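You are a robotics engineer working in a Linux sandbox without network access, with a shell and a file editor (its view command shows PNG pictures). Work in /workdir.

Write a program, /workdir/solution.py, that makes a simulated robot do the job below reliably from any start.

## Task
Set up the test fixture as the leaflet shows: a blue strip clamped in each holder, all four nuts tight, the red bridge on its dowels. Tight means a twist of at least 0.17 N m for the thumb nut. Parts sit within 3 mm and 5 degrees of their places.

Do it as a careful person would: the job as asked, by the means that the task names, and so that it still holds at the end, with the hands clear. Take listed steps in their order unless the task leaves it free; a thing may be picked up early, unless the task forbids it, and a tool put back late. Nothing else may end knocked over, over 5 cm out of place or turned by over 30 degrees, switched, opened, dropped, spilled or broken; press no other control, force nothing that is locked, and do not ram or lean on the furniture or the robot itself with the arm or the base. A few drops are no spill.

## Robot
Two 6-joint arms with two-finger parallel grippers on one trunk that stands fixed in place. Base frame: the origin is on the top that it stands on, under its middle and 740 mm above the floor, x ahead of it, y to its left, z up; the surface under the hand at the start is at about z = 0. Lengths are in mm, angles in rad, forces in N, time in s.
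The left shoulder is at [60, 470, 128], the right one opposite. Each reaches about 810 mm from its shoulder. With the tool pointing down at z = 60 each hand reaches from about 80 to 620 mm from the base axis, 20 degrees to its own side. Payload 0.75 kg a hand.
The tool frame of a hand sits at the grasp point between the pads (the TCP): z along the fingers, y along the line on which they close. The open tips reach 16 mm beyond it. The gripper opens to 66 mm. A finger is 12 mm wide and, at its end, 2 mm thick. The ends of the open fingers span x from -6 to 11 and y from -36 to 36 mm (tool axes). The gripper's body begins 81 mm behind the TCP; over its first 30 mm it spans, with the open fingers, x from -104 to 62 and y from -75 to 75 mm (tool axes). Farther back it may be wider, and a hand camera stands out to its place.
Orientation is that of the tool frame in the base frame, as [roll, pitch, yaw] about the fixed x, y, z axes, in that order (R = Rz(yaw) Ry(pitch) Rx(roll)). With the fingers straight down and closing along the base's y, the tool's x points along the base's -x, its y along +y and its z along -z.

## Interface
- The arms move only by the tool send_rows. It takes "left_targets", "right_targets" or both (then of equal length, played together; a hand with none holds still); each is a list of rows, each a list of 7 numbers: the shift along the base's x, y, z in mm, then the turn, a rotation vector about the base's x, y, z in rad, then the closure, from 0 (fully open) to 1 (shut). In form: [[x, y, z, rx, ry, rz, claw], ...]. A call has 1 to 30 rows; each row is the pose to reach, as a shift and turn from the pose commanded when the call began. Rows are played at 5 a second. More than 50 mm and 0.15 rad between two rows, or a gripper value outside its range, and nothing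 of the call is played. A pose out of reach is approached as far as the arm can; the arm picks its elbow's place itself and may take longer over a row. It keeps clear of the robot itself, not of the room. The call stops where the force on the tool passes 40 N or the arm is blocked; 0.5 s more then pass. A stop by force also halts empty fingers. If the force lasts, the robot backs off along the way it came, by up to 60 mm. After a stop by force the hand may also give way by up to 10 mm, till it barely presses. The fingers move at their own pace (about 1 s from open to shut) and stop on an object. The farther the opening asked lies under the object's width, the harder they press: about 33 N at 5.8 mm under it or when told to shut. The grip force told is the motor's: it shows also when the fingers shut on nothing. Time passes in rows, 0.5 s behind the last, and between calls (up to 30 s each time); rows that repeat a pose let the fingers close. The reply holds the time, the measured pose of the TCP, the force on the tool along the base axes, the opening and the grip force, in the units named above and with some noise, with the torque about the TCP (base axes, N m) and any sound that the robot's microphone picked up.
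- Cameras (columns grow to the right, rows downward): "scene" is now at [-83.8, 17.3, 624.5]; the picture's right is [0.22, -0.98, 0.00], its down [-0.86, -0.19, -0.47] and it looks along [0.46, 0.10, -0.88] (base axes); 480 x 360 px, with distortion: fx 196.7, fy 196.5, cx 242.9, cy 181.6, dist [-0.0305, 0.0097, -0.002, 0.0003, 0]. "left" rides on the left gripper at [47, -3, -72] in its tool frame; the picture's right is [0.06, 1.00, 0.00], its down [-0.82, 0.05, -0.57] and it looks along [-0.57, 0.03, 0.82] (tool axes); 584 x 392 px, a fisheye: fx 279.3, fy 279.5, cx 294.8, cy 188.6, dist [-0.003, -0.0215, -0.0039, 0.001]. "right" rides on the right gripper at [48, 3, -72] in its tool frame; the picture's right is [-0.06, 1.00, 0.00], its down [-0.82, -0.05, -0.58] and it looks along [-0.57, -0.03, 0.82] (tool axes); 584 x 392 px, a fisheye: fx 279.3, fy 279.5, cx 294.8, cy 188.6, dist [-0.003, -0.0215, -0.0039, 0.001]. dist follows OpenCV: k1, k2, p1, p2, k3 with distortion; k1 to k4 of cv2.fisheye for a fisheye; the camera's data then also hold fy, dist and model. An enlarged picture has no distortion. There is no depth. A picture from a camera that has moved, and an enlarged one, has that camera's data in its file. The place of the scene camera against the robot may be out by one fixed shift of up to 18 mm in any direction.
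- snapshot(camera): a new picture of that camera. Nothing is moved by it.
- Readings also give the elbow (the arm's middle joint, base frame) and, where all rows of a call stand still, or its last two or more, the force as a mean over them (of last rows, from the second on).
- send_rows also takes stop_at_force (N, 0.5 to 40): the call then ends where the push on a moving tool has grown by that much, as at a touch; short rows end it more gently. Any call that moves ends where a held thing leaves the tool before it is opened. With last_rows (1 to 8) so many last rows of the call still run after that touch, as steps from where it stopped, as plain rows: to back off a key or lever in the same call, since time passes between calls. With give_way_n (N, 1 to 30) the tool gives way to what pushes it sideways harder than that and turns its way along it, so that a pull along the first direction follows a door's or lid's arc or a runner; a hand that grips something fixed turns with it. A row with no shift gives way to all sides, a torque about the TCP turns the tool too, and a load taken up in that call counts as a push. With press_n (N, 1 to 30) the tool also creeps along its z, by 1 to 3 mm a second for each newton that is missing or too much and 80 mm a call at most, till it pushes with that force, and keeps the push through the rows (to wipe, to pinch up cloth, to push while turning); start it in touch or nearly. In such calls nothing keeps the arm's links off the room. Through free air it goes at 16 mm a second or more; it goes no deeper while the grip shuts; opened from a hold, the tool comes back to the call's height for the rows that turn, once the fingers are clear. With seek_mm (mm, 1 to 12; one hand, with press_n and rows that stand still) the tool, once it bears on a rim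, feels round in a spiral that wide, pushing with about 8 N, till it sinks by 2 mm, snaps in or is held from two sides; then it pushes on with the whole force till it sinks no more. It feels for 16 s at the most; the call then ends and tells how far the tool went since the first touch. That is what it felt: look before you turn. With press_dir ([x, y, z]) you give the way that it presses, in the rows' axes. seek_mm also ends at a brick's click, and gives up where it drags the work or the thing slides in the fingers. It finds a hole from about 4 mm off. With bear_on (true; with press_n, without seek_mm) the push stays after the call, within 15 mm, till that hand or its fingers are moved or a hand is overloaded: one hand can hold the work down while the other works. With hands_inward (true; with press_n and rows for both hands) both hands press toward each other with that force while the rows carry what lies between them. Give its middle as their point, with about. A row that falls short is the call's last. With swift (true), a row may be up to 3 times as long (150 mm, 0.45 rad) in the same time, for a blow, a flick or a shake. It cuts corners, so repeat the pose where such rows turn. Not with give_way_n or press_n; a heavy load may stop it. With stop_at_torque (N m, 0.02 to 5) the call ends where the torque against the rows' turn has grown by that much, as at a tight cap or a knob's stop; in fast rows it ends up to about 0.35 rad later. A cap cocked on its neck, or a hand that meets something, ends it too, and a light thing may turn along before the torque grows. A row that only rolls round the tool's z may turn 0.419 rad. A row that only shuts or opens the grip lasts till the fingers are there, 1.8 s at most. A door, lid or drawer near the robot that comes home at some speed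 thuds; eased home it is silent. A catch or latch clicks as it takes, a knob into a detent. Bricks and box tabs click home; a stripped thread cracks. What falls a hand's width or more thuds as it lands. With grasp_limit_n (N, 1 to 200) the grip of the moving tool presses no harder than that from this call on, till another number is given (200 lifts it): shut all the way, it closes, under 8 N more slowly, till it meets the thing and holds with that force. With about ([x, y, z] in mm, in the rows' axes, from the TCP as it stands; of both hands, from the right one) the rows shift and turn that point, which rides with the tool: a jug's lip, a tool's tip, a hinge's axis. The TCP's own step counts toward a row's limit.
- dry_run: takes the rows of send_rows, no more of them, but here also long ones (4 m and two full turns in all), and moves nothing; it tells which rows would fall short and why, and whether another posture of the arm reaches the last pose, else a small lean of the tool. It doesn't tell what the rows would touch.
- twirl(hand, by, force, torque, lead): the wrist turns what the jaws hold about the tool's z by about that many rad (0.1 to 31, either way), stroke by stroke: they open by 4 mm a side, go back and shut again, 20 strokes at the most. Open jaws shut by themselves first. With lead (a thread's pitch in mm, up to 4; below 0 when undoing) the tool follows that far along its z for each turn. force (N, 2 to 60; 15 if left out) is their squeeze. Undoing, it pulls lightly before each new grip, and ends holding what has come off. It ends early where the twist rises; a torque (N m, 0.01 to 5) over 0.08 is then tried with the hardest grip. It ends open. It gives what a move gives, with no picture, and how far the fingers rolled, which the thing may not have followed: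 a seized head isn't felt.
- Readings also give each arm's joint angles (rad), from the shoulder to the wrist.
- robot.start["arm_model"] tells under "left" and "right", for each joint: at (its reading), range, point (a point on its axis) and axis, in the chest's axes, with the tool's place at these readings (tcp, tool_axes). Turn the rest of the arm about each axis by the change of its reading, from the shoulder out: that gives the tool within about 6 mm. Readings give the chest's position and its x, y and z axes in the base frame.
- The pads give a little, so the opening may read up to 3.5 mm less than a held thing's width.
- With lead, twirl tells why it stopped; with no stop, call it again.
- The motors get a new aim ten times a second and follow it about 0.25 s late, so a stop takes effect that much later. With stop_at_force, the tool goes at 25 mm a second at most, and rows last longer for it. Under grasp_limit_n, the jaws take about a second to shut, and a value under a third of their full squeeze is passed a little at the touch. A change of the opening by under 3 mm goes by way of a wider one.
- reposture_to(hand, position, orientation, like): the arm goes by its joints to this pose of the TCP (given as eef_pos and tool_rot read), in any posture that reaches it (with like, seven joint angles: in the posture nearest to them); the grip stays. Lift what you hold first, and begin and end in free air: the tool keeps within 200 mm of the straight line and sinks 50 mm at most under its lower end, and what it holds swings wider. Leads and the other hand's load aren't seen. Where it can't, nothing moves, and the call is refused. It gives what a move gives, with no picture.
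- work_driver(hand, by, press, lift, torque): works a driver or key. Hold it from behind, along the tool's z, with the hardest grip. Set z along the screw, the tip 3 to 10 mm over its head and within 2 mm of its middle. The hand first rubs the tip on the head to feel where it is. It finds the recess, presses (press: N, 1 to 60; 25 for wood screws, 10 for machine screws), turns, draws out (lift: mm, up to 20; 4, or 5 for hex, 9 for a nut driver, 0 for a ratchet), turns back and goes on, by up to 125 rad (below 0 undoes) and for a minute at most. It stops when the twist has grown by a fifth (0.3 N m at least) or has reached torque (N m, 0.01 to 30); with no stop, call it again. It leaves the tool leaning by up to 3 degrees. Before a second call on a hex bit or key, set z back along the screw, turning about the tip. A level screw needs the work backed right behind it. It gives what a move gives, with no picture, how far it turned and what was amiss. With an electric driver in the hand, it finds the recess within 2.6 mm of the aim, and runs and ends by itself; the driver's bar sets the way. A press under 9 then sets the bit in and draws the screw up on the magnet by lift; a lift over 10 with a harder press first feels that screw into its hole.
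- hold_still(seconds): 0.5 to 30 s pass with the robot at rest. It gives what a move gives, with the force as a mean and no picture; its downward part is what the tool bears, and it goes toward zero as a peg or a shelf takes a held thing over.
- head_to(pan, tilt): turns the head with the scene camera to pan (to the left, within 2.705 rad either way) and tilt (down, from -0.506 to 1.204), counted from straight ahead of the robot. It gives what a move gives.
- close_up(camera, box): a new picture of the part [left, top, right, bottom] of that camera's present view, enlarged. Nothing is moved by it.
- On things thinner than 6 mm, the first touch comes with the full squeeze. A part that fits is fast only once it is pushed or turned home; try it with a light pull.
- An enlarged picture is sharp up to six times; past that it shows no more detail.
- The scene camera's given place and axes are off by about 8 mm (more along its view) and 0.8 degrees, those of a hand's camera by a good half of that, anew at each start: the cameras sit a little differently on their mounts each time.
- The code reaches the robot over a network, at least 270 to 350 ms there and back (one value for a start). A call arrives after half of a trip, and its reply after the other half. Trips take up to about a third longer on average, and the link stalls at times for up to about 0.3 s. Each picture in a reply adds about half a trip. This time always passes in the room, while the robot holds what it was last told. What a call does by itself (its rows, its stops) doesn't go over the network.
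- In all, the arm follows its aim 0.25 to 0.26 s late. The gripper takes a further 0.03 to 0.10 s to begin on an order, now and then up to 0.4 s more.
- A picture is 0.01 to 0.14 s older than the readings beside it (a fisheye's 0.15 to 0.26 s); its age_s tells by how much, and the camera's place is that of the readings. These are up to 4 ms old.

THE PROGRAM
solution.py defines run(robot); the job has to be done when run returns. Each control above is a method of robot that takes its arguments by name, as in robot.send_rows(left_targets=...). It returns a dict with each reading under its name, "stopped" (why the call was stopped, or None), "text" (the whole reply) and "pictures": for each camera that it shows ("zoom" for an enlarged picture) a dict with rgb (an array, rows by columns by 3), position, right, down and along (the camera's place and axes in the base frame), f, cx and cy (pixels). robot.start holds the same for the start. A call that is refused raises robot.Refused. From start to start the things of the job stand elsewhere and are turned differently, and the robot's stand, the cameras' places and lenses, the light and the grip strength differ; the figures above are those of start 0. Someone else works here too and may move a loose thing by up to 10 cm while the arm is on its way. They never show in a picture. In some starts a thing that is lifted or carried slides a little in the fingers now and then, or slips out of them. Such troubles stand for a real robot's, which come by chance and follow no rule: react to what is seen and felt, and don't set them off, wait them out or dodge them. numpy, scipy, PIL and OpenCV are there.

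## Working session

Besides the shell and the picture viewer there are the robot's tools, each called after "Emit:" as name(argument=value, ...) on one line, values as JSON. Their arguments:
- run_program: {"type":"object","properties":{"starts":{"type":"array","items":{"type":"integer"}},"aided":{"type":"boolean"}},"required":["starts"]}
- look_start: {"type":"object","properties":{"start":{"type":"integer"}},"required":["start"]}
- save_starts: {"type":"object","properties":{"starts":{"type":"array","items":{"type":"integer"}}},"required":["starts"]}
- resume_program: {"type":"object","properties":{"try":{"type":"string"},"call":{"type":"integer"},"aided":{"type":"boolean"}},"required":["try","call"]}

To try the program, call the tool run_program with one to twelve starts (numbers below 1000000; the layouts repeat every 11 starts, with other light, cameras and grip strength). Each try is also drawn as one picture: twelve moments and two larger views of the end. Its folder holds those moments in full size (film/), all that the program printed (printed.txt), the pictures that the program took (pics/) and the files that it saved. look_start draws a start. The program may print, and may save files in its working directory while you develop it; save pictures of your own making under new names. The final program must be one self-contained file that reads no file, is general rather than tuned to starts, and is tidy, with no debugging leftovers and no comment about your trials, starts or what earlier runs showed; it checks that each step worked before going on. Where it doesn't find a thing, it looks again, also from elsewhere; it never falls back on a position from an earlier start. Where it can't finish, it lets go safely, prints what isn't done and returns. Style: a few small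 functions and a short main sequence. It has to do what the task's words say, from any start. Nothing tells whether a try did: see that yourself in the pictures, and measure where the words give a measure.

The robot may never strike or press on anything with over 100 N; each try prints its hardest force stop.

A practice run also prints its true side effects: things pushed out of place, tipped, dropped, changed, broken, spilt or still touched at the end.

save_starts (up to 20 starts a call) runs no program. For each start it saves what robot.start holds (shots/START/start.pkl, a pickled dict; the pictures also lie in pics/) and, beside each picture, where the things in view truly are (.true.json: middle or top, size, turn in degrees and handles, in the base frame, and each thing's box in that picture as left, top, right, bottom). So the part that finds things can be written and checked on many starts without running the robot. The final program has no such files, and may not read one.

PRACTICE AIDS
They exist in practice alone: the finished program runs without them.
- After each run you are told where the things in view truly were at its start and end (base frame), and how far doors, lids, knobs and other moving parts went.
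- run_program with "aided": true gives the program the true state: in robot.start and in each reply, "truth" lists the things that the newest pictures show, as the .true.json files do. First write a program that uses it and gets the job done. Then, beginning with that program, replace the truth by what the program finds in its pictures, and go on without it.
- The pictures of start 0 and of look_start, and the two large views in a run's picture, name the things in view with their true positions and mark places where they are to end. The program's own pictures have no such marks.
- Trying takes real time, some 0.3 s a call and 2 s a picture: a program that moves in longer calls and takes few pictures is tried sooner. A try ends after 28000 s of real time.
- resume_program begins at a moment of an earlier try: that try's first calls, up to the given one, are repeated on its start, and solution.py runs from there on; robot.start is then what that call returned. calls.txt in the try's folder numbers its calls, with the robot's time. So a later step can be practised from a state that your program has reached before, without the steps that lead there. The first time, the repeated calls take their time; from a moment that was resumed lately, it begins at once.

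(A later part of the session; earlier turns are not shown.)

```bash
cd /workdir && cat build.sh && wc -l src/*.py && cat src/a_vision.py
```

```text
#!/bin/bash
cd /workdir
if [ "$1" = final ]; then cat src/a_vision.py src/b_arm.py src/c_job.py > solution.py; else cat src/a_vision.py src/b_arm.py src/c_job.py src/z_dev.py $1 > solution.py; fi
cat src/a_vision.py src/b_arm.py src/c_job.py > tools/sol.py
python3 -c "import solution"
  304 src/a_vision.py
  164 src/b_arm.py
  191 src/c_job.py
   47 src/z_dev.py
  706 total
"""Sets up the test fixture: holders, strips, clamp discs, thumb nuts and bridge.

Every thing has a wire model that is fitted to the edges in a picture. The bolted-down
base plate serves as the reference by which the cameras and the arms are calibrated.
Poses are 4 x 4 matrices, in mm. A part's origin is under its middle, x along its length.
"""
from dataclasses import dataclass

import cv2
import numpy as np
from numpy.linalg import inv, norm, solve
from scipy.spatial.transform import Rotation

# ---------------------------------------------------------------- poses

SIGNS = (1, -1)
DOWN = np.diag([-1.0, 1, -1, 1])


def pose(shift=(0, 0, 0), turn=(0, 0, 0)):
    T = np.eye(4)
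    T[:3, :3], T[:3, 3] = Rotation.from_rotvec(turn).as_matrix(), shift
    return T


def pose6(x):
    return pose(x[:3], x[3:])


def vector6(T):
    return np.r_[T[:3, 3], Rotation.from_matrix(T[:3, :3]).as_rotvec()]


def offset(A, B):
    """Shift and turn, in base axes, that take pose B to pose A."""
    return np.r_[A[:3, 3] - B[:3, 3], vector6(A @ inv(B))[3:]]


def upright(place, yaw=0.0):
    return pose(place, (0, 0, yaw))


def raised(T, by):
    return pose((0, 0, by)) @ T


def yaw_of(T):
    return np.arctan2(T[1, 0], T[0, 0])


def apply(T, points):
    return np.asarray(points) @ T[:3, :3].T + T[:3, 3]


def unit(v):
    return v / (norm(v, axis=-1, keepdims=True) + 1e-12)


def doubt(mm, rad):
    """Covariance of a pose."""
    return np.diag(np.r_[np.ones(3) * mm, np.ones(3) * rad] ** 2)


# ---------------------------------------------------------------- models

class Solid:
    """A convex body between two polygons, with points sampled along its edges."""

    def __init__(self, low, high, hole=False):
        n = len(low)
        after = np.roll(np.arange(n), -1)
        anchors = np.vstack([low, low[0], high[0]])
        normals = unit(np.vstack([np.cross(high[after] - low, high - low[after]), [[0, 0, 1]] * 2]))
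        normals *= np.sign(((anchors - (low + high).mean(0) / 2) * normals).sum(1))[:, None]
        self.hole, self.normals, self.levels = hole, normals, (normals * anchors).sum(1)
        edges = [(high[i], high[after[i]], i, n + 1, False) for i in range(n)]
        if not hole:
            edges += [(low[i], low[after[i]], i, n, False) for i in range(n)]
            edges += [(low[i], high[i], i, (i - 1) % n, n > 4) for i in range(n)]
        rows = []
        for a, b, *faces in edges:
            count = max(1, int(norm(b - a) / 1.5))
            rows += [[*(a + (b - a) * (k + .5) / count), *(b - a) / count, *faces] for k in range(count)]
        rows = np.array(rows)
        self.samples, self.faces, self.round = rows[:, :6], rows[:, 6:8].astype(int), rows[:, 8] > 0

    def facing(self, eye):
        """The samples (point, step along the edge) that are turned to the eye."""
        front = (self.normals @ eye > self.levels)[self.faces]
        outer = np.where(self.round, front[:, 0] != front[:, 1], front.any(1))
        return self.samples[front[:, 1] if self.hole else outer]

    def hides(self, eye, points, margin):
        slope = (points - eye) @ self.normals.T + 1e-9
        t = (self.levels + margin - self.normals @ eye) / slope
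        return np.where(slope < 0, t, 0).max(1) < np.where(slope > 0, t, 1).min(1).clip(max=1)


def prism(outline, z0, z1, hole=False):
    return Solid(*(np.c_[outline, np.full(len(outline), z)] for z in (z0, z1)), hole)


def rectangle(x0, x1, y0, y1):
    return np.array([[x0, y0], [x1, y0], [x1, y1], [x0, y1]], float)


def block(x, y, z0, z1, length, width):
    return prism(rectangle(x - length / 2, x + length / 2, y - width / 2, y + width / 2), z0, z1)


def rod(x, y, z0, z1, diameter, hole=False):
    n = 20 if diameter < 14 else 60
    angles = np.arange(n) * 2 * np.pi / n
    radius = diameter / 2 / np.cos(np.pi / n)
    return prism(np.c_[x + radius * np.cos(angles), y + radius * np.sin(angles)], z0, z1, hole)


def finger_tips(gap, back=30):
    """The last `back` mm of both fingers, in the tool frame."""
    def section(s, h):
        inner, outer = gap / 2 + .1 + .099 * h, gap / 2 + 1.96 + .447 * h
        return np.c_[rectangle(-1.4 - .361 * h, 8.4 + .197 * h, s * inner, s * outer), np.full(4, 16 - h)]
    return [Solid(section(s, back), section(s, 0)) for s in SIGNS]


def whole_fingers(gap):
    return finger_tips(gap, 60) + [block(0, s * (gap / 2 + 21), -55, -38, 54, 32) for s in SIGNS]


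PLATE_TOP = 14
PADS = ((52, 22), (-58, 44))  # y and top of the low and of the high pad
STUDS = [(50 * s, y, z) for y, z in PADS for s in SIGNS]


@dataclass(eq=False)
class Kind:
    name: str
    solids: list
    top: float            # height of the face by which it is recognised
    round: bool = False
    width: float = 0      # between the fingers
    pinch: tuple = (0, 0)  # tool x of its middle, and height of the fingertips over its foot
    entry: float = 0      # height over its seat at which it meets its studs, pins or dowels
    rests_at: float = 0   # usual height of what it is laid out on
    span: float = 0       # from its middle to the farthest hole or end that has to fit
    colour: object = None  # test on red, green and blue, for a shape that is not telling enough


PLATE = Kind("base plate", top=PLATE_TOP, solids=(
    [block(0, 0, 0, PLATE_TOP, 169.4, 235.3)]
    + [block(0, y, PLATE_TOP, z - .2, 123.1, 33.1) for y, z in PADS]
    + [rod(x, y, z, z + 32.8, 5.7) for x, y, z in STUDS]
    + [rod(x, y, z + 32.8, z + 38.7, 4.8) for x, y, z in STUDS]
    + [rod(0, PADS[0][0] + 31 * s, PLATE_TOP, 28.6, 5.6) for s in SIGNS]))
HOLDER = Kind("strip holder", top=19.8, width=36, pinch=(3, 3.5), entry=39.5, span=50, solids=(
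    [block(50.3 * s, 0, 0, 19.8, 23.1, 35.8) for s in SIGNS]
    + [block(0, 0, 0, 10, 77.4, 35.8), block(0, 0, 10, 17.1, 77.4, 14)]
    + [rod(50 * s, 0, 0, 19.8, 7.4, hole=True) for s in SIGNS]
    + [rod(24 * s, 12.05 * t, 10, 21.1, 4) for s in SIGNS for t in SIGNS]))
STRIP = Kind("strip", top=2.3, width=19, pinch=(3, -2.5), entry=5, rests_at=20, span=24,
             colour=lambda r, g, b: b > 1.08 * r, solids=[block(0, 0, 0, 2.3, 75.9, 18.9)])
DISC = Kind("clamp disc", top=9, round=True, width=34, pinch=(3, 2.5), entry=19.5, rests_at=4,
            solids=[rod(0, 0, .3, 9, 33.8), rod(0, 0, 0, 9, 8.85, hole=True)])
NUT = Kind("thumb nut", top=15, round=True, width=24.5, pinch=(0, 3), entry=10.5, rests_at=4,
           solids=[rod(0, 0, 2.8, 15, 24.5), rod(0, 0, 0, 15, 6.25, hole=True)])
BRIDGE = Kind("bridge", top=45, width=26, pinch=(3, 35), entry=15, span=31,
              colour=lambda r, g, b: r > 1.5 * g, solids=(
    [block(0, 0, 36.4, 45, 77.8, 25.9), rod(0, 0, 0, 45, 10, hole=True)]
    + [rod(31 * s, 0, .2, 36.4, 15.7) for s in SIGNS]))


# ---------------------------------------------------------------- seeing

def edge_map(rgb):
    """Edge strength (0 to 1) times cosine and sine of twice the angle of the edge's normal."""
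    image = np.log(cv2.GaussianBlur(rgb.astype(np.float32), (0, 0), .8) + 40)
    z = ((cv2.Scharr(image, -1, 1, 0) + 1j * cv2.Scharr(image, -1, 0, 1)) ** 2).mean(2) / 32 ** 2
    z /= cv2.dilate(abs(z), np.ones((5, 5))) + .015 ** 2
    return np.dstack([z.real, z.imag]).astype(np.float32)


def doubled(normals):
    return np.c_[normals[:, 0] ** 2 - normals[:, 1] ** 2, 2 * normals[:, 0] * normals[:, 1]]


def correlate(image, template):
    return cv2.filter2D(image.astype(np.float32), -1, template, borderType=cv2.BORDER_CONSTANT)


@dataclass
class Fit:
    pose: np.ndarray
    cov: np.ndarray
    score: float  # share of the visible outline that lies on edges
    size: float   # pixels of visible outline


class View:
    """An enlarged picture and its camera's pose. A body is a pair (solids, pose)."""

    def __init__(self, picture):
        self.rgb, self.f, self.centre = picture["rgb"], picture["f"], (picture["cx"], picture["cy"])
        axes = Rotation.from_matrix(np.c_[picture["right"], picture["down"], picture["along"]])
        self.camera = pose(picture["position"], axes.as_rotvec())
        self.edges = edge_map(self.rgb)

    def pixels(self, T, points):
        p = apply(inv(self.camera) @ T, points)
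        return self.f * p[..., :2] / np.maximum(p[..., 2:], 1) + self.centre

    def inside(self, uv):
        return ((uv > 3) & (uv < np.array(self.rgb.shape[1::-1]) - 4)).all(-1)

    def response(self, uv, normals, blur=0):
        edges = cv2.GaussianBlur(self.edges, (0, 0), blur) if blur else self.edges
        return (cv2.remap(edges, uv.astype(np.float32), None, cv2.INTER_LINEAR) * doubled(normals)).sum(-1)

    def outline(self, bodies, T, cover):
        """Visible edge samples of bodies that are given in the frame T; cover may hide them."""
        eye, seen = self.camera[:3, 3], []
        for solids, B in bodies:
            samples = np.vstack([solid.facing(apply(inv(T @ B), eye)) for solid in solids])
            seen.append(np.c_[apply(B, samples[:, :3]), samples[:, 3:] @ B[:3, :3].T])
        seen = np.vstack(seen)
        seen = seen[self.inside(self.pixels(T, seen[:, :3]))]
        for solids, B, margin in [(s, T @ B, -.15) for s, B in bodies] + [(s, B, .4) for s, B in cover]:
            local = apply(inv(B), eye), apply(inv(B) @ T, seen[:, :3])
            seen = seen[~np.any([solid.hides(*local, margin) for solid in solids if not solid.hole], 0)]
        return seen

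    def project(self, T, samples):
        """Pixels, normals and weights of samples, and how they move along the normals with T."""
        points = samples[:, :3]
        uv = self.pixels(T, points)
        along = self.pixels(T, points + samples[:, 3:]) - uv
        normals = unit(along[:, ::-1] * [1, -1])
        slopes = [((self.pixels(T @ pose6(d), points) - uv) * normals).sum(1) / 1e-4 for d in np.eye(6) * 1e-4]
        return uv, normals, np.minimum(norm(along, axis=1) / 3, 1), np.stack(slopes, 1)

    def search(self, samples, T, cov):
        """A rough correction of T: random trials that narrow in on ever sharper edge maps."""
        rng, samples = np.random.default_rng(0), samples[::max(1, len(samples) // 300)]
        _, normals, weights, _ = self.project(T, samples)
        trials = rng.multivariate_normal(np.zeros(6), cov, 1500)
        for blur in (6, 5, 4, 3, 3, 2, 2, 1.5):
            turned = samples[:, :3] @ Rotation.from_rotvec(-trials[:, 3:]).as_matrix()
            uv = self.pixels(T, turned + trials[:, None, :3])
            best = trials[np.argsort(-self.response(uv, normals, blur).clip(0, .8 / blur) @ weights)[:50]]
            noise = rng.multivariate_normal(np.zeros(6), .3 * np.cov(best.T) + 1e-4 * blur * cov, 1500)
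            trials = np.vstack([best, np.repeat(best, 30, 0) + noise * rng.uniform(0, 1.3, (1500, 1))])
        return best[0]

    def refine(self, bodies, guess, cov, cover, x):
        """Pulls the outline onto the nearest edges, beginning with the correction x of the guess."""
        for reach in (3, 2, 1.4, 1, 1):
            T = guess @ pose6(x)
            samples = self.outline(bodies, T, cover)
            if len(samples) < 20:
                return Fit(guess, cov, 0, 0)
            uv, normals, weights, J = self.project(T, samples)
            steps = np.arange(-4 * reach, 4 * reach + .1, .5)[:, None]
            strength, dx = self.response(uv + steps[..., None] * normals, normals).clip(0) ** 2, np.zeros(6)
            for _ in range(15):
                pull = strength * np.exp(-.5 * ((steps - J @ dx) / reach) ** 2) + 1e-12
                trust = weights * pull.sum(0) / (pull.sum(0) + 1) / reach ** 2
                info = J.T @ (J * trust[:, None]) + inv(cov)
                dx = solve(info, J.T @ (trust * (pull * steps).sum(0) / pull.sum(0)) - solve(cov, x))
            x = vector6(pose6(x) @ pose6(dx))
        return Fit(guess @ pose6(x), inv(info), trust.sum() / weights.sum() / .68, 3 * weights.sum())

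    def fit(self, bodies, guess, cov, cover=()):
        """The pose near the guess at which the bodies' outline best matches the picture."""
        samples = self.outline(bodies, guess, cover)
        starts = [np.zeros(6)] + ([self.search(samples, guess, cov)] if len(samples) >= 20 else [])
        return max((self.refine(bodies, guess, cov, cover, x) for x in starts), key=lambda fit: fit.score)

    def fit_part(self, kind, guess, cov, cover=()):
        return self.fit([(kind.solids, np.eye(4))], guess, cov, cover)

    def candidates(self, kind, foot, middle, half=260, count=6):
        """Upright poses at which the picture, seen as from above, is most like the part's top."""
        x, y = np.meshgrid(*(np.arange(-half, half + 1) + m for m in middle[:2]))
        uv = self.pixels(np.eye(4), np.dstack([x, y, np.full(x.shape, foot + kind.top)]))
        plan = cv2.remap(self.rgb, uv.astype(np.float32), None, cv2.INTER_LINEAR, borderMode=cv2.BORDER_REPLICATE)
        edges = cv2.GaussianBlur(edge_map(plan) * self.inside(uv)[..., None], (0, 0), 1)
        rim = np.vstack([solid.samples for solid in kind.solids])
        rim = rim[(abs(rim[:, 2] - kind.top) < .1) & (rim[:, 5] == 0)]
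        size = int(norm(rim[:, :2], axis=1).max()) + 2
        yaws, matches = [0] if kind.round else np.arange(-np.pi / 2, np.pi / 2, 3 / size), []
        for yaw in yaws:
            turn, template = upright((0, 0, 0), yaw), np.zeros((2 * size + 1, 2 * size + 1, 2), np.float32)
            u, v, _ = np.round(apply(turn, rim[:, :3]) + size).astype(int).T
            np.add.at(template, (v, u), -doubled(unit(apply(turn, rim[:, 3:]))) / len(rim))
            match = correlate(edges[..., 0], template[..., 0]) + correlate(edges[..., 1], template[..., 1])
            if kind.colour:
                face = cv2.fillConvexPoly(np.zeros(template.shape[:2]), cv2.convexHull(np.c_[u, v]), 1)
                match *= correlate(kind.colour(*cv2.split(plan)), face / face.sum()) > .5
            matches.append(match)
        best, found = np.max(matches, 0), []
        while len(found) < count and best.max() > .2:
            v, u = np.unravel_index(best.argmax(), best.shape)
            found.append(upright((x[v, u], y[v, u], foot), yaws[np.argmax([m[v, u] for m in matches])]))
            cv2.circle(best, (int(u), int(v)), 12, 0, -1)
        return found
```

```bash
cd /workdir && cat src/b_arm.py
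```

```text
# ---------------------------------------------------------------- the arms

JOINTS = [0, 1, 3, 4, 5, 6]
OPENING = 66
FINGERTIP = 16
HAND_BOX = [110, 0, 480, 260]


class Trouble(Exception):
    """A step did not work."""


class Arm:
    """One arm, moved in true poses: it learns by how much its readings and its camera's mount are off."""

    def __init__(self, robot, side):
        self.robot, self.side, self.sign = robot, side, 1 if side == "left" else -1
        self.reply, self.opening = robot.start, OPENING
        model, chest = robot.start["arm_model"][side], robot.start["chest position"]
        self.zero, self.axes = np.array(model["at"])[JOINTS], unit(np.array(model["axis"])[JOINTS])
        self.points = np.array(model["point"])[JOINTS] + chest
        self.tool = pose(np.add(model["tcp"], chest), Rotation.from_matrix(model["tool_axes"]).inv().as_rotvec())
        self.given_mount = None
        self.errors = np.zeros(15)  # of the six joints, the camera's mount and the place of the base
        self.cov = np.diag(np.repeat([.007, .04, 4, .008, 16, 1], [3, 3, 3, 3, 2, 1]) ** 2)

    def read(self, name):
        return np.array(self.reply[f"{self.side}_{name}"])

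    def reading(self):
        return pose(self.read("eef_pos"), Rotation.from_euler("xyz", self.read("tool_rot")).as_rotvec())

    def chain(self, angles):
        """The tool's pose and its Jacobian."""
        T, axes, points = np.eye(4), [], []
        for axis, point, turn in zip(self.axes, self.points, angles - self.zero):
            axes.append(T[:3, :3] @ axis)
            points.append(apply(T, point))
            T = T @ pose(point, axis * turn) @ pose(-point)
        T = T @ self.tool
        return T, np.c_[np.cross(axes, T[:3, 3] - points), axes].T

    def angles(self, T):
        angles = self.read("joint angles")[JOINTS]
        for _ in range(40):
            now, J = self.chain(angles)
            step = solve(J, offset(T, now))
            angles = angles + step * .3 / max(.3, abs(step).max())
            if abs(step).max() < 1e-4:
                break
        return angles

    def true_pose(self, errors=None):
        errors = self.errors if errors is None else errors
        return pose(errors[12:]) @ self.chain(self.angles(self.reading()) + errors[:6])[0]

    def reading_for(self, goal):
        return self.chain(self.angles(pose(-self.errors[12:]) @ goal) - self.errors[:6])[0]

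    def mount(self, errors):
        return self.given_mount @ pose6(errors[6:12])

    def fingers(self):
        return whole_fingers(self.read("finger_gap")), self.true_pose()

    def heading(self, place):
        """The yaw with an unturned wrist."""
        return np.arctan2(place[1] - self.points[0, 1], place[0] - self.points[0, 0])

    def look(self):
        view = View(self.robot.close_up(camera=self.side, box=HAND_BOX)["pictures"]["zoom"])
        self.given_mount = inv(self.reading()) @ view.camera
        view.camera = self.true_pose() @ self.mount(self.errors)
        return view

    def learn(self, view, bodies, predict, cover, least):
        """A Kalman step from bodies whose pose before the camera should be predict(errors)."""
        self.cov[:6, :6] += np.diag(np.repeat([.0007, .0015], 3) ** 2)
        expected = predict(self.errors)
        H = np.stack([vector6(inv(expected) @ predict(self.errors + d)) / 1e-5 for d in np.eye(15) * 1e-5], 1)
        spread = H @ self.cov @ H.T
        fit = view.fit(bodies, view.camera @ expected, 1.5 * spread + doubt(.7, .003), cover)
        if fit.score < least:
            return False
        gain = self.cov @ H.T @ inv(spread + 4 * fit.cov)
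        self.errors = self.errors + gain @ vector6(inv(view.camera @ expected) @ fit.pose)
        self.cov = self.cov - gain @ (spread + 4 * fit.cov) @ gain.T
        view.camera = self.true_pose() @ self.mount(self.errors)
        return True

    def learn_mount(self, view):
        tips = [(finger_tips(OPENING), np.eye(4))]
        return self.learn(view, tips, lambda errors: inv(self.mount(errors)), (), .3)

    def learn_place(self, view, bench, cover=()):
        def plate(errors):
            return inv(self.true_pose(errors) @ self.mount(errors)) @ bench.plate
        return self.learn(view, bench.built, plate, [self.fingers(), *cover], .35)

    def rows_to(self, goal, step):
        """Rows along a straight line; the yaw never passes through facing away from the bench's middle."""
        inward = upright((0, 0, 0), -self.sign * np.pi / 2)
        start, end = self.reading(), self.reading_for(goal)
        a, b = (Rotation.from_matrix((inward.T @ T @ DOWN)[:3, :3]).as_euler("xyz") for T in (start, end))
        shift = end[:3, 3] - start[:3, 3]
        count = int(min(28, max(norm(shift) / step, norm(b - a) / .13))) + 1
        rows = []
        for share in np.arange(1, count + 1) / count:
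            turned = inward @ pose(turn=Rotation.from_euler("xyz", a + share * (b - a)).as_rotvec()) @ DOWN
            rows.append([*(share * shift), *offset(turned, start)[3:]])
        return rows

    def targets(self, rows):
        claw = 1 - self.opening / OPENING
        return {f"{self.side}_targets": [[float(v) for v in (*row, claw)] for row in rows]}

    def send(self, rows, **options):
        self.reply = self.robot.send_rows(**self.targets([*rows, rows[-1]]), **options)
        if self.reply["stopped"]:
            raise Trouble(self.reply["stopped"])

    def move(self, goal, step=25):
        self.send(self.rows_to(goal, step))

    def nudge(self, goal, down=0.0, gain=.7):
        """Goes down by so much, and part of the way to the goal sideways and in turn."""
        now = self.true_pose()
        change = gain * offset(self.reading_for(raised(goal, now[2, 3] - goal[2, 3])), self.reading())
        change += offset(self.reading_for(raised(now, -down)), self.reading())
        count = int(norm(change[:3]) / 3) + 1
        self.send([change * (k + 1) / count for k in range(count)])

    def grip(self, opening):
        self.opening = min(opening, OPENING)
        self.send([np.zeros(6)])

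    def reaches(self, *goals):
        rows = [self.rows_to(goal, 50)[-1] for goal in goals]
        return "short" not in self.robot.dry_run(**self.targets(rows))["text"]

    def rise(self, height):
        for _ in range(3):
            now = self.true_pose()
            if now[2, 3] > height - 8:
                break
            self.move(raised(now, height - now[2, 3]), step=15)

    def route(self, goal, height):
        """Waypoints over the fixture and round the camera's mast."""
        a, b = (raised(T, max(0, height - T[2, 3])) for T in (self.true_pose(), goal))
        ahead = [pose((140 - T[0, 3], 0, 0)) @ T for T in (a, b) if T[0, 3] < 50 and abs(T[1, 3]) < 220]
        return [*ahead, b] if norm(a[:2, 3] - b[:2, 3]) > 40 else [b]

    def travel(self, goal, height=130):
        self.rise(height)
        for waypoint in self.route(goal, height):
            self.move(waypoint)
        if goal[2, 3] < height:
            self.move(goal, step=12)

    def park(self):
        self.travel(upright((260, 400 * self.sign, 220), -.4 * self.sign) @ DOWN)
```

```bash
cd /workdir && cat src/c_job.py && cat src/z_dev.py && ls runs
```

```text
# ---------------------------------------------------------------- the bench

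class Bench:
    """Where the base plate is, what is built on it so far, and where loose parts were last seen."""

    def __init__(self, robot):
        self.robot, self.camera = robot, None
        self.built, self.loose = [(PLATE.solids, np.eye(4))], {}
        self.plate = self.find_plate()

    def look(self, middle, half):
        scene = View(self.robot.start["pictures"]["scene"])
        corners = scene.pixels(np.eye(4), np.c_[rectangle(-half, half, -half, half) + middle[:2], np.zeros(4)])
        corners = corners.clip(0, np.array(scene.rgb.shape[1::-1]) - 1)
        box = np.r_[corners.min(0), corners.max(0)].tolist()
        view = View(self.robot.close_up(camera="scene", box=box)["pictures"]["zoom"])
        if self.camera is not None:
            view.camera = self.camera
        return view

    def find_plate(self):
        for middle in ((150, 0), (200, 220), (200, -220)):
            for guess in self.look(middle, 200).candidates(PLATE, 0, middle, half=200, count=2):
                view = self.look(guess[:2, 3], 130)
                fit = max((view.fit_part(PLATE, guess @ upright((0, 0, 0), yaw), doubt((5, 5, 12), .015))
                           for yaw in (0, np.pi)), key=lambda f: f.score)
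                if fit.score > .55:
                    plate = upright((*fit.pose[:2, 3], 0), yaw_of(fit.pose))
                    self.camera = plate @ inv(fit.pose) @ view.camera
                    return plate
        raise Trouble("the base plate is not to be seen")

    def cover(self):
        return [(solids, self.plate @ B) for solids, B in self.built]

    def find(self, view, kind, middle, half, cover=()):
        """Poses of the loose parts of this kind in a view."""
        found = []
        taken = [T for solids, T in self.cover() if solids is kind.solids]
        for guess in view.candidates(kind, kind.rests_at, middle, half):
            if all(norm(guess[:2, 3] - T[:2, 3]) > 15 for T in found + taken):
                fit = view.fit_part(kind, guess, doubt((2, 2, 3), (.01, .01, .04)), cover)
                if fit.score > .52 and all(norm(fit.pose[:2, 3] - T[:2, 3]) > 15 for T in found + taken):
                    found.append(fit.pose)
        return found

    def survey(self, kinds):
        middles = [(120, 250 * s) for s in SIGNS]
        views = [self.look(middle, 210) for middle in middles]
        for kind in kinds:
            self.loose[kind] = [T for view, m in zip(views, middles) for T in self.find(view, kind, m, 250)]


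# ---------------------------------------------------------------- the steps

def misfit(kind, T, goal):
    """The greatest sideways distance between the part's holes or ends in the two poses."""
    ends = [(kind.span * s, 0, 0) for s in SIGNS]
    return norm((apply(T, ends) - apply(goal, ends))[:, :2], axis=1).max()


def facing(kind, T, yaw):
    """The same part's pose, counted with the yaw nearest to the given one."""
    turn = yaw - yaw_of(T)
    return T @ upright((0, 0, 0), turn if kind.round else np.pi * round(turn / np.pi))


def grasp(kind, part, lean=0.0):
    x, z = kind.pinch
    return part @ pose((0, 0, z), (0, lean, 0)) @ DOWN @ pose((-x, 0, -FINGERTIP))


def choose_grasp(arm, kind, part):
    heading = arm.heading(part[:3, 3])
    yaws = heading + np.array([0, .6, -.6, 1.2, -1.2]) if kind.round else [heading if kind is BRIDGE else 0]
    for lean in (0, .15, -.15, .3, -.3, .45):
        for yaw in yaws:
            goal = grasp(kind, facing(kind, part, yaw), lean)
            if arm.reaches(*arm.route(goal, 130), goal):
                return facing(kind, part, yaw), lean
    raise Trouble("it is out of reach")


def approach(arm, goal, close_enough, tries=8):
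    """Comes down on the goal in small corrections, as the joints stick."""
    for _ in range(tries):
        over = arm.true_pose()[2, 3] - goal[2, 3]
        if over < 1 and close_enough():
            return True
        arm.nudge(goal, down=.85 * over if over > .5 else min(0, over + 1))
    return False


def pick(arm, bench, kind, part):
    arm.opening = OPENING
    part, lean = choose_grasp(arm, kind, part)
    arm.travel(raised(grasp(kind, part, lean), 70))
    found = bench.find(arm.look(), kind, part[:2, 3], 150, [arm.fingers()])
    if not found:
        raise Trouble("it is not where it was")
    part = facing(kind, min(found, key=lambda T: norm(T[:2, 3] - part[:2, 3])), yaw_of(part))
    arm.opening = kind.width + 16
    arm.move(raised(grasp(kind, part, lean), 28), step=10)
    fit = arm.look().fit_part(kind, part, doubt(1.5, (.01, .01, .02)), [arm.fingers()])
    if fit.score < .5:
        raise Trouble("it has been moved")
    goal = grasp(kind, facing(kind, upright(fit.pose[:3, 3], yaw_of(fit.pose)), yaw_of(part)), lean)
    approach(arm, goal, lambda: misfit(kind, arm.true_pose(), goal) < .8)
    arm.grip(0)
    if abs(arm.read("finger_gap") - kind.width) > 4.5:
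        raise Trouble("the fingers missed it")
    return inv(goal) @ facing(kind, fit.pose, yaw_of(part))


def see_held(arm, bench, kind, held):
    view = arm.look()
    arm.learn_place(view, bench, [(kind.solids, arm.true_pose() @ held)])
    fit = view.fit_part(kind, arm.true_pose() @ held, doubt((2, .5, 2), (.02, .05, .01)), [arm.fingers()])
    if fit.score < .4:
        raise Trouble("it is not to be seen in the hand")
    return inv(arm.true_pose()) @ facing(kind, fit.pose, yaw_of(arm.true_pose() @ held))


def place(arm, bench, kind, seat, held):
    seat = facing(kind, seat, arm.heading(seat[:3, 3]) if kind is BRIDGE else -.6 * arm.sign * kind.round)
    below = (seat @ inv(held))[2, 3] - seat[2, 3]
    arm.travel(raised(seat @ inv(held), kind.entry + 12), height=112 + below)
    held = see_held(arm, bench, kind, held)
    goal = seat @ inv(held)
    approach(arm, raised(goal, kind.entry + 3), lambda: misfit(kind, arm.true_pose() @ held, seat) < .5)
    held = see_held(arm, bench, kind, held)
    goal = seat @ inv(held)
    pushed = 0
    for _ in range(30):
        over = arm.true_pose()[2, 3] - goal[2, 3]
        if pushed > 10:
            break
        arm.nudge(goal, down=3, gain=.7 if over > kind.entry - 2 else .3)
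        pushed = max(0, pushed + 3 - over + arm.true_pose()[2, 3] - goal[2, 3])
        print("   ", offset(arm.true_pose() @ held, seat) * [1, 1, 1, 57, 57, 57], round(pushed, 1), arm.read("contact_force"))
    see_held(arm, bench, kind, held)
    arm.nudge(goal, down=-pushed * .7, gain=0)
    if kind is NUT:
        for _ in range(3):
            arm.reply = arm.robot.twirl(hand=arm.side, by=20, lead=1, torque=.25)
            print(arm.reply["text"], offset(arm.true_pose() @ held, seat))
            arm.look()
            if arm.reply["stopped"]:
                break
    arm.grip(kind.width + 9)
    arm.move(raised(arm.true_pose(), 40), step=8)
    view = arm.look()
    arm.learn_place(view, bench, [(kind.solids, seat)])
    fit = view.fit_part(kind, seat, doubt(2, .03), [arm.fingers(), *bench.cover()])
    print("seated", kind.name, offset(fit.pose, seat) * [1, 1, 1, 57, 57, 57], fit.score)
    bench.built.append((kind.solids, inv(bench.plate) @ seat))


SEATS = ([(HOLDER, pose((0, y, z))) for y, z in PADS]
         + [(STRIP, pose((0, y, z + 17.2))) for y, z in PADS]
         + [(DISC, pose((x, y, z + 20))) for x, y, z in STUDS]
         + [(NUT, pose((x, y, z + 29))) for x, y, z in STUDS]
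         + [(BRIDGE, upright((0, PADS[0][0], PLATE_TOP), np.pi / 2))])


def calibrate(arm, bench):
    for shift, yaw in (((45, 40, 175), .7), ((60, 20, 160), 2.2), ((25, 0, 150), 0)):
        arm.travel(upright(bench.plate[:3, 3] + np.multiply(shift, (1, arm.sign, 1)), -yaw * arm.sign) @ DOWN)
        view = arm.look()
        print(arm.learn_mount(view), arm.learn_place(view, bench), arm.errors)


def run(robot):
    arms, arm = [Arm(robot, side) for side in ("right", "left")], None
    bench = Bench(robot)
    bench.survey({kind for kind, _ in SEATS})
    for kind, seat in SEATS:
        parts = sorted(bench.loose[kind], key=lambda T: abs(T[1, 3]))
        part, bench.loose[kind] = parts[0], parts[1:]
        if arm is not arms[int(part[1, 3] > 0)]:
            if arm:
                arm.park()
            arm = arms[int(part[1, 3] > 0)]
            calibrate(arm, bench)
        print("=====", kind.name, part[:3, 3])
        try:
            place(arm, bench, kind, bench.plate @ seat, pick(arm, bench, kind, part))
        except Trouble as trouble:
            print("TROUBLE", trouble)


# ---- development wrapper
import pickle as _pk, time as _time, sys as _sys
np.set_printoptions(precision=2, suppress=True, linewidth=200)
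_run, _fit, _N, _LOG, _ARMS = run, View.fit, [0], [], {}
_ainit = Arm.__init__
def _ai(self, robot, side):
    _ainit(self, robot, side); _ARMS[side] = self
Arm.__init__ = _ai
def _dfit(self, bodies, guess, cov, cover=()):
    f = _fit(self, bodies, guess, cov, cover)
    name = next((k.name for k in (PLATE, HOLDER, STRIP, DISC, NUT, BRIDGE) if k.solids is bodies[0][0]), "fingers")
    print(f"      fit {name} score {f.score:.2f} size {f.size:.0f} d", offset(f.pose, guess) * [1, 1, 1, 57.3, 57.3, 57.3], "at", f.pose[:3, 3])
    if not hasattr(self, "_im"):
        self._im, self._k, self._n = cv2.resize(self.rgb[..., ::-1], None, fx=1.5, fy=1.5, interpolation=cv2.INTER_CUBIC), 0, _N[0]
    P = self.outline(bodies, f.pose, cover)[:, :3]
    for u in np.round((self.pixels(f.pose, P) + .5) * 1.5 - .5).astype(int):
        self._im[u[1], u[0]] = [(0, 0, 255), (0, 255, 0), (255, 0, 255), (255, 255, 0)][self._k % 4]
    self._k += 1
    cv2.imwrite(f"fit_{self._n:04d}.png", self._im)
    _LOG.append(dict(call="fit", n=self._n, name=name, camera=self.camera.copy(), guess=guess, cov=cov, fit=vars(f), who=_sys._getframe(2).f_code.co_name))
    return f
View.fit = _dfit
class _Spy:
    def __init__(s, r): s._r, s.start, s.Refused = r, r.start, r.Refused
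    def __getattr__(s, name):
        def call(**k):
            r = getattr(s._r, name)(**k); _N[0] += 1
            _LOG.append(dict(call=name, n=_N[0], args=k, reply=r))
            side = next((x for x in ("left", "right") if x + "_targets" in k or k.get("hand") == x), None)
            who = ">".join(_sys._getframe(i).f_code.co_name for i in (3, 2))
            if name == "dry_run": print(f"  #{_N[0]} dry", r["text"][:200])
            elif side:
                a = _ARMS[side]; a.reply = r; T = a.true_pose()
                print(f"  #{_N[0]} t{r['time']:.0f} {who} {side[0]}", np.array(k.get(side + "_targets", [[0] * 3])[-1][:3]).round(1), "->", T[:3, 3].round(1), Rotation.from_matrix((T @ DOWN)[:3, :3]).as_euler("xyz", degrees=True).round(1), "F", r[side + "_contact_force"], "gap", r[side + "_finger_gap"], r[side + "_gripper_force"], r["stopped"] or "", *[l for l in r["text"].split("\n") if not l.startswith(("left_", "right_", "left joints", "right joints", "chest", "head", "time"))])
            else: print(f"  #{_N[0]} {name} {who}")
            return r
        return call
def run(robot):
    try:
        _run(_Spy(robot))
    except Exception:
        import traceback; traceback.print_exc(file=_sys.stdout)
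    finally:
        _pk.dump(dict(start=robot.start, log=_LOG), open("log.pkl", "wb"))
        print(" " * 2500)
002_start0
003_start0
004_start0
004_start1
004_start4
004_start8
005_start4
006_start1
007_start2
007_start4
007_start5
```

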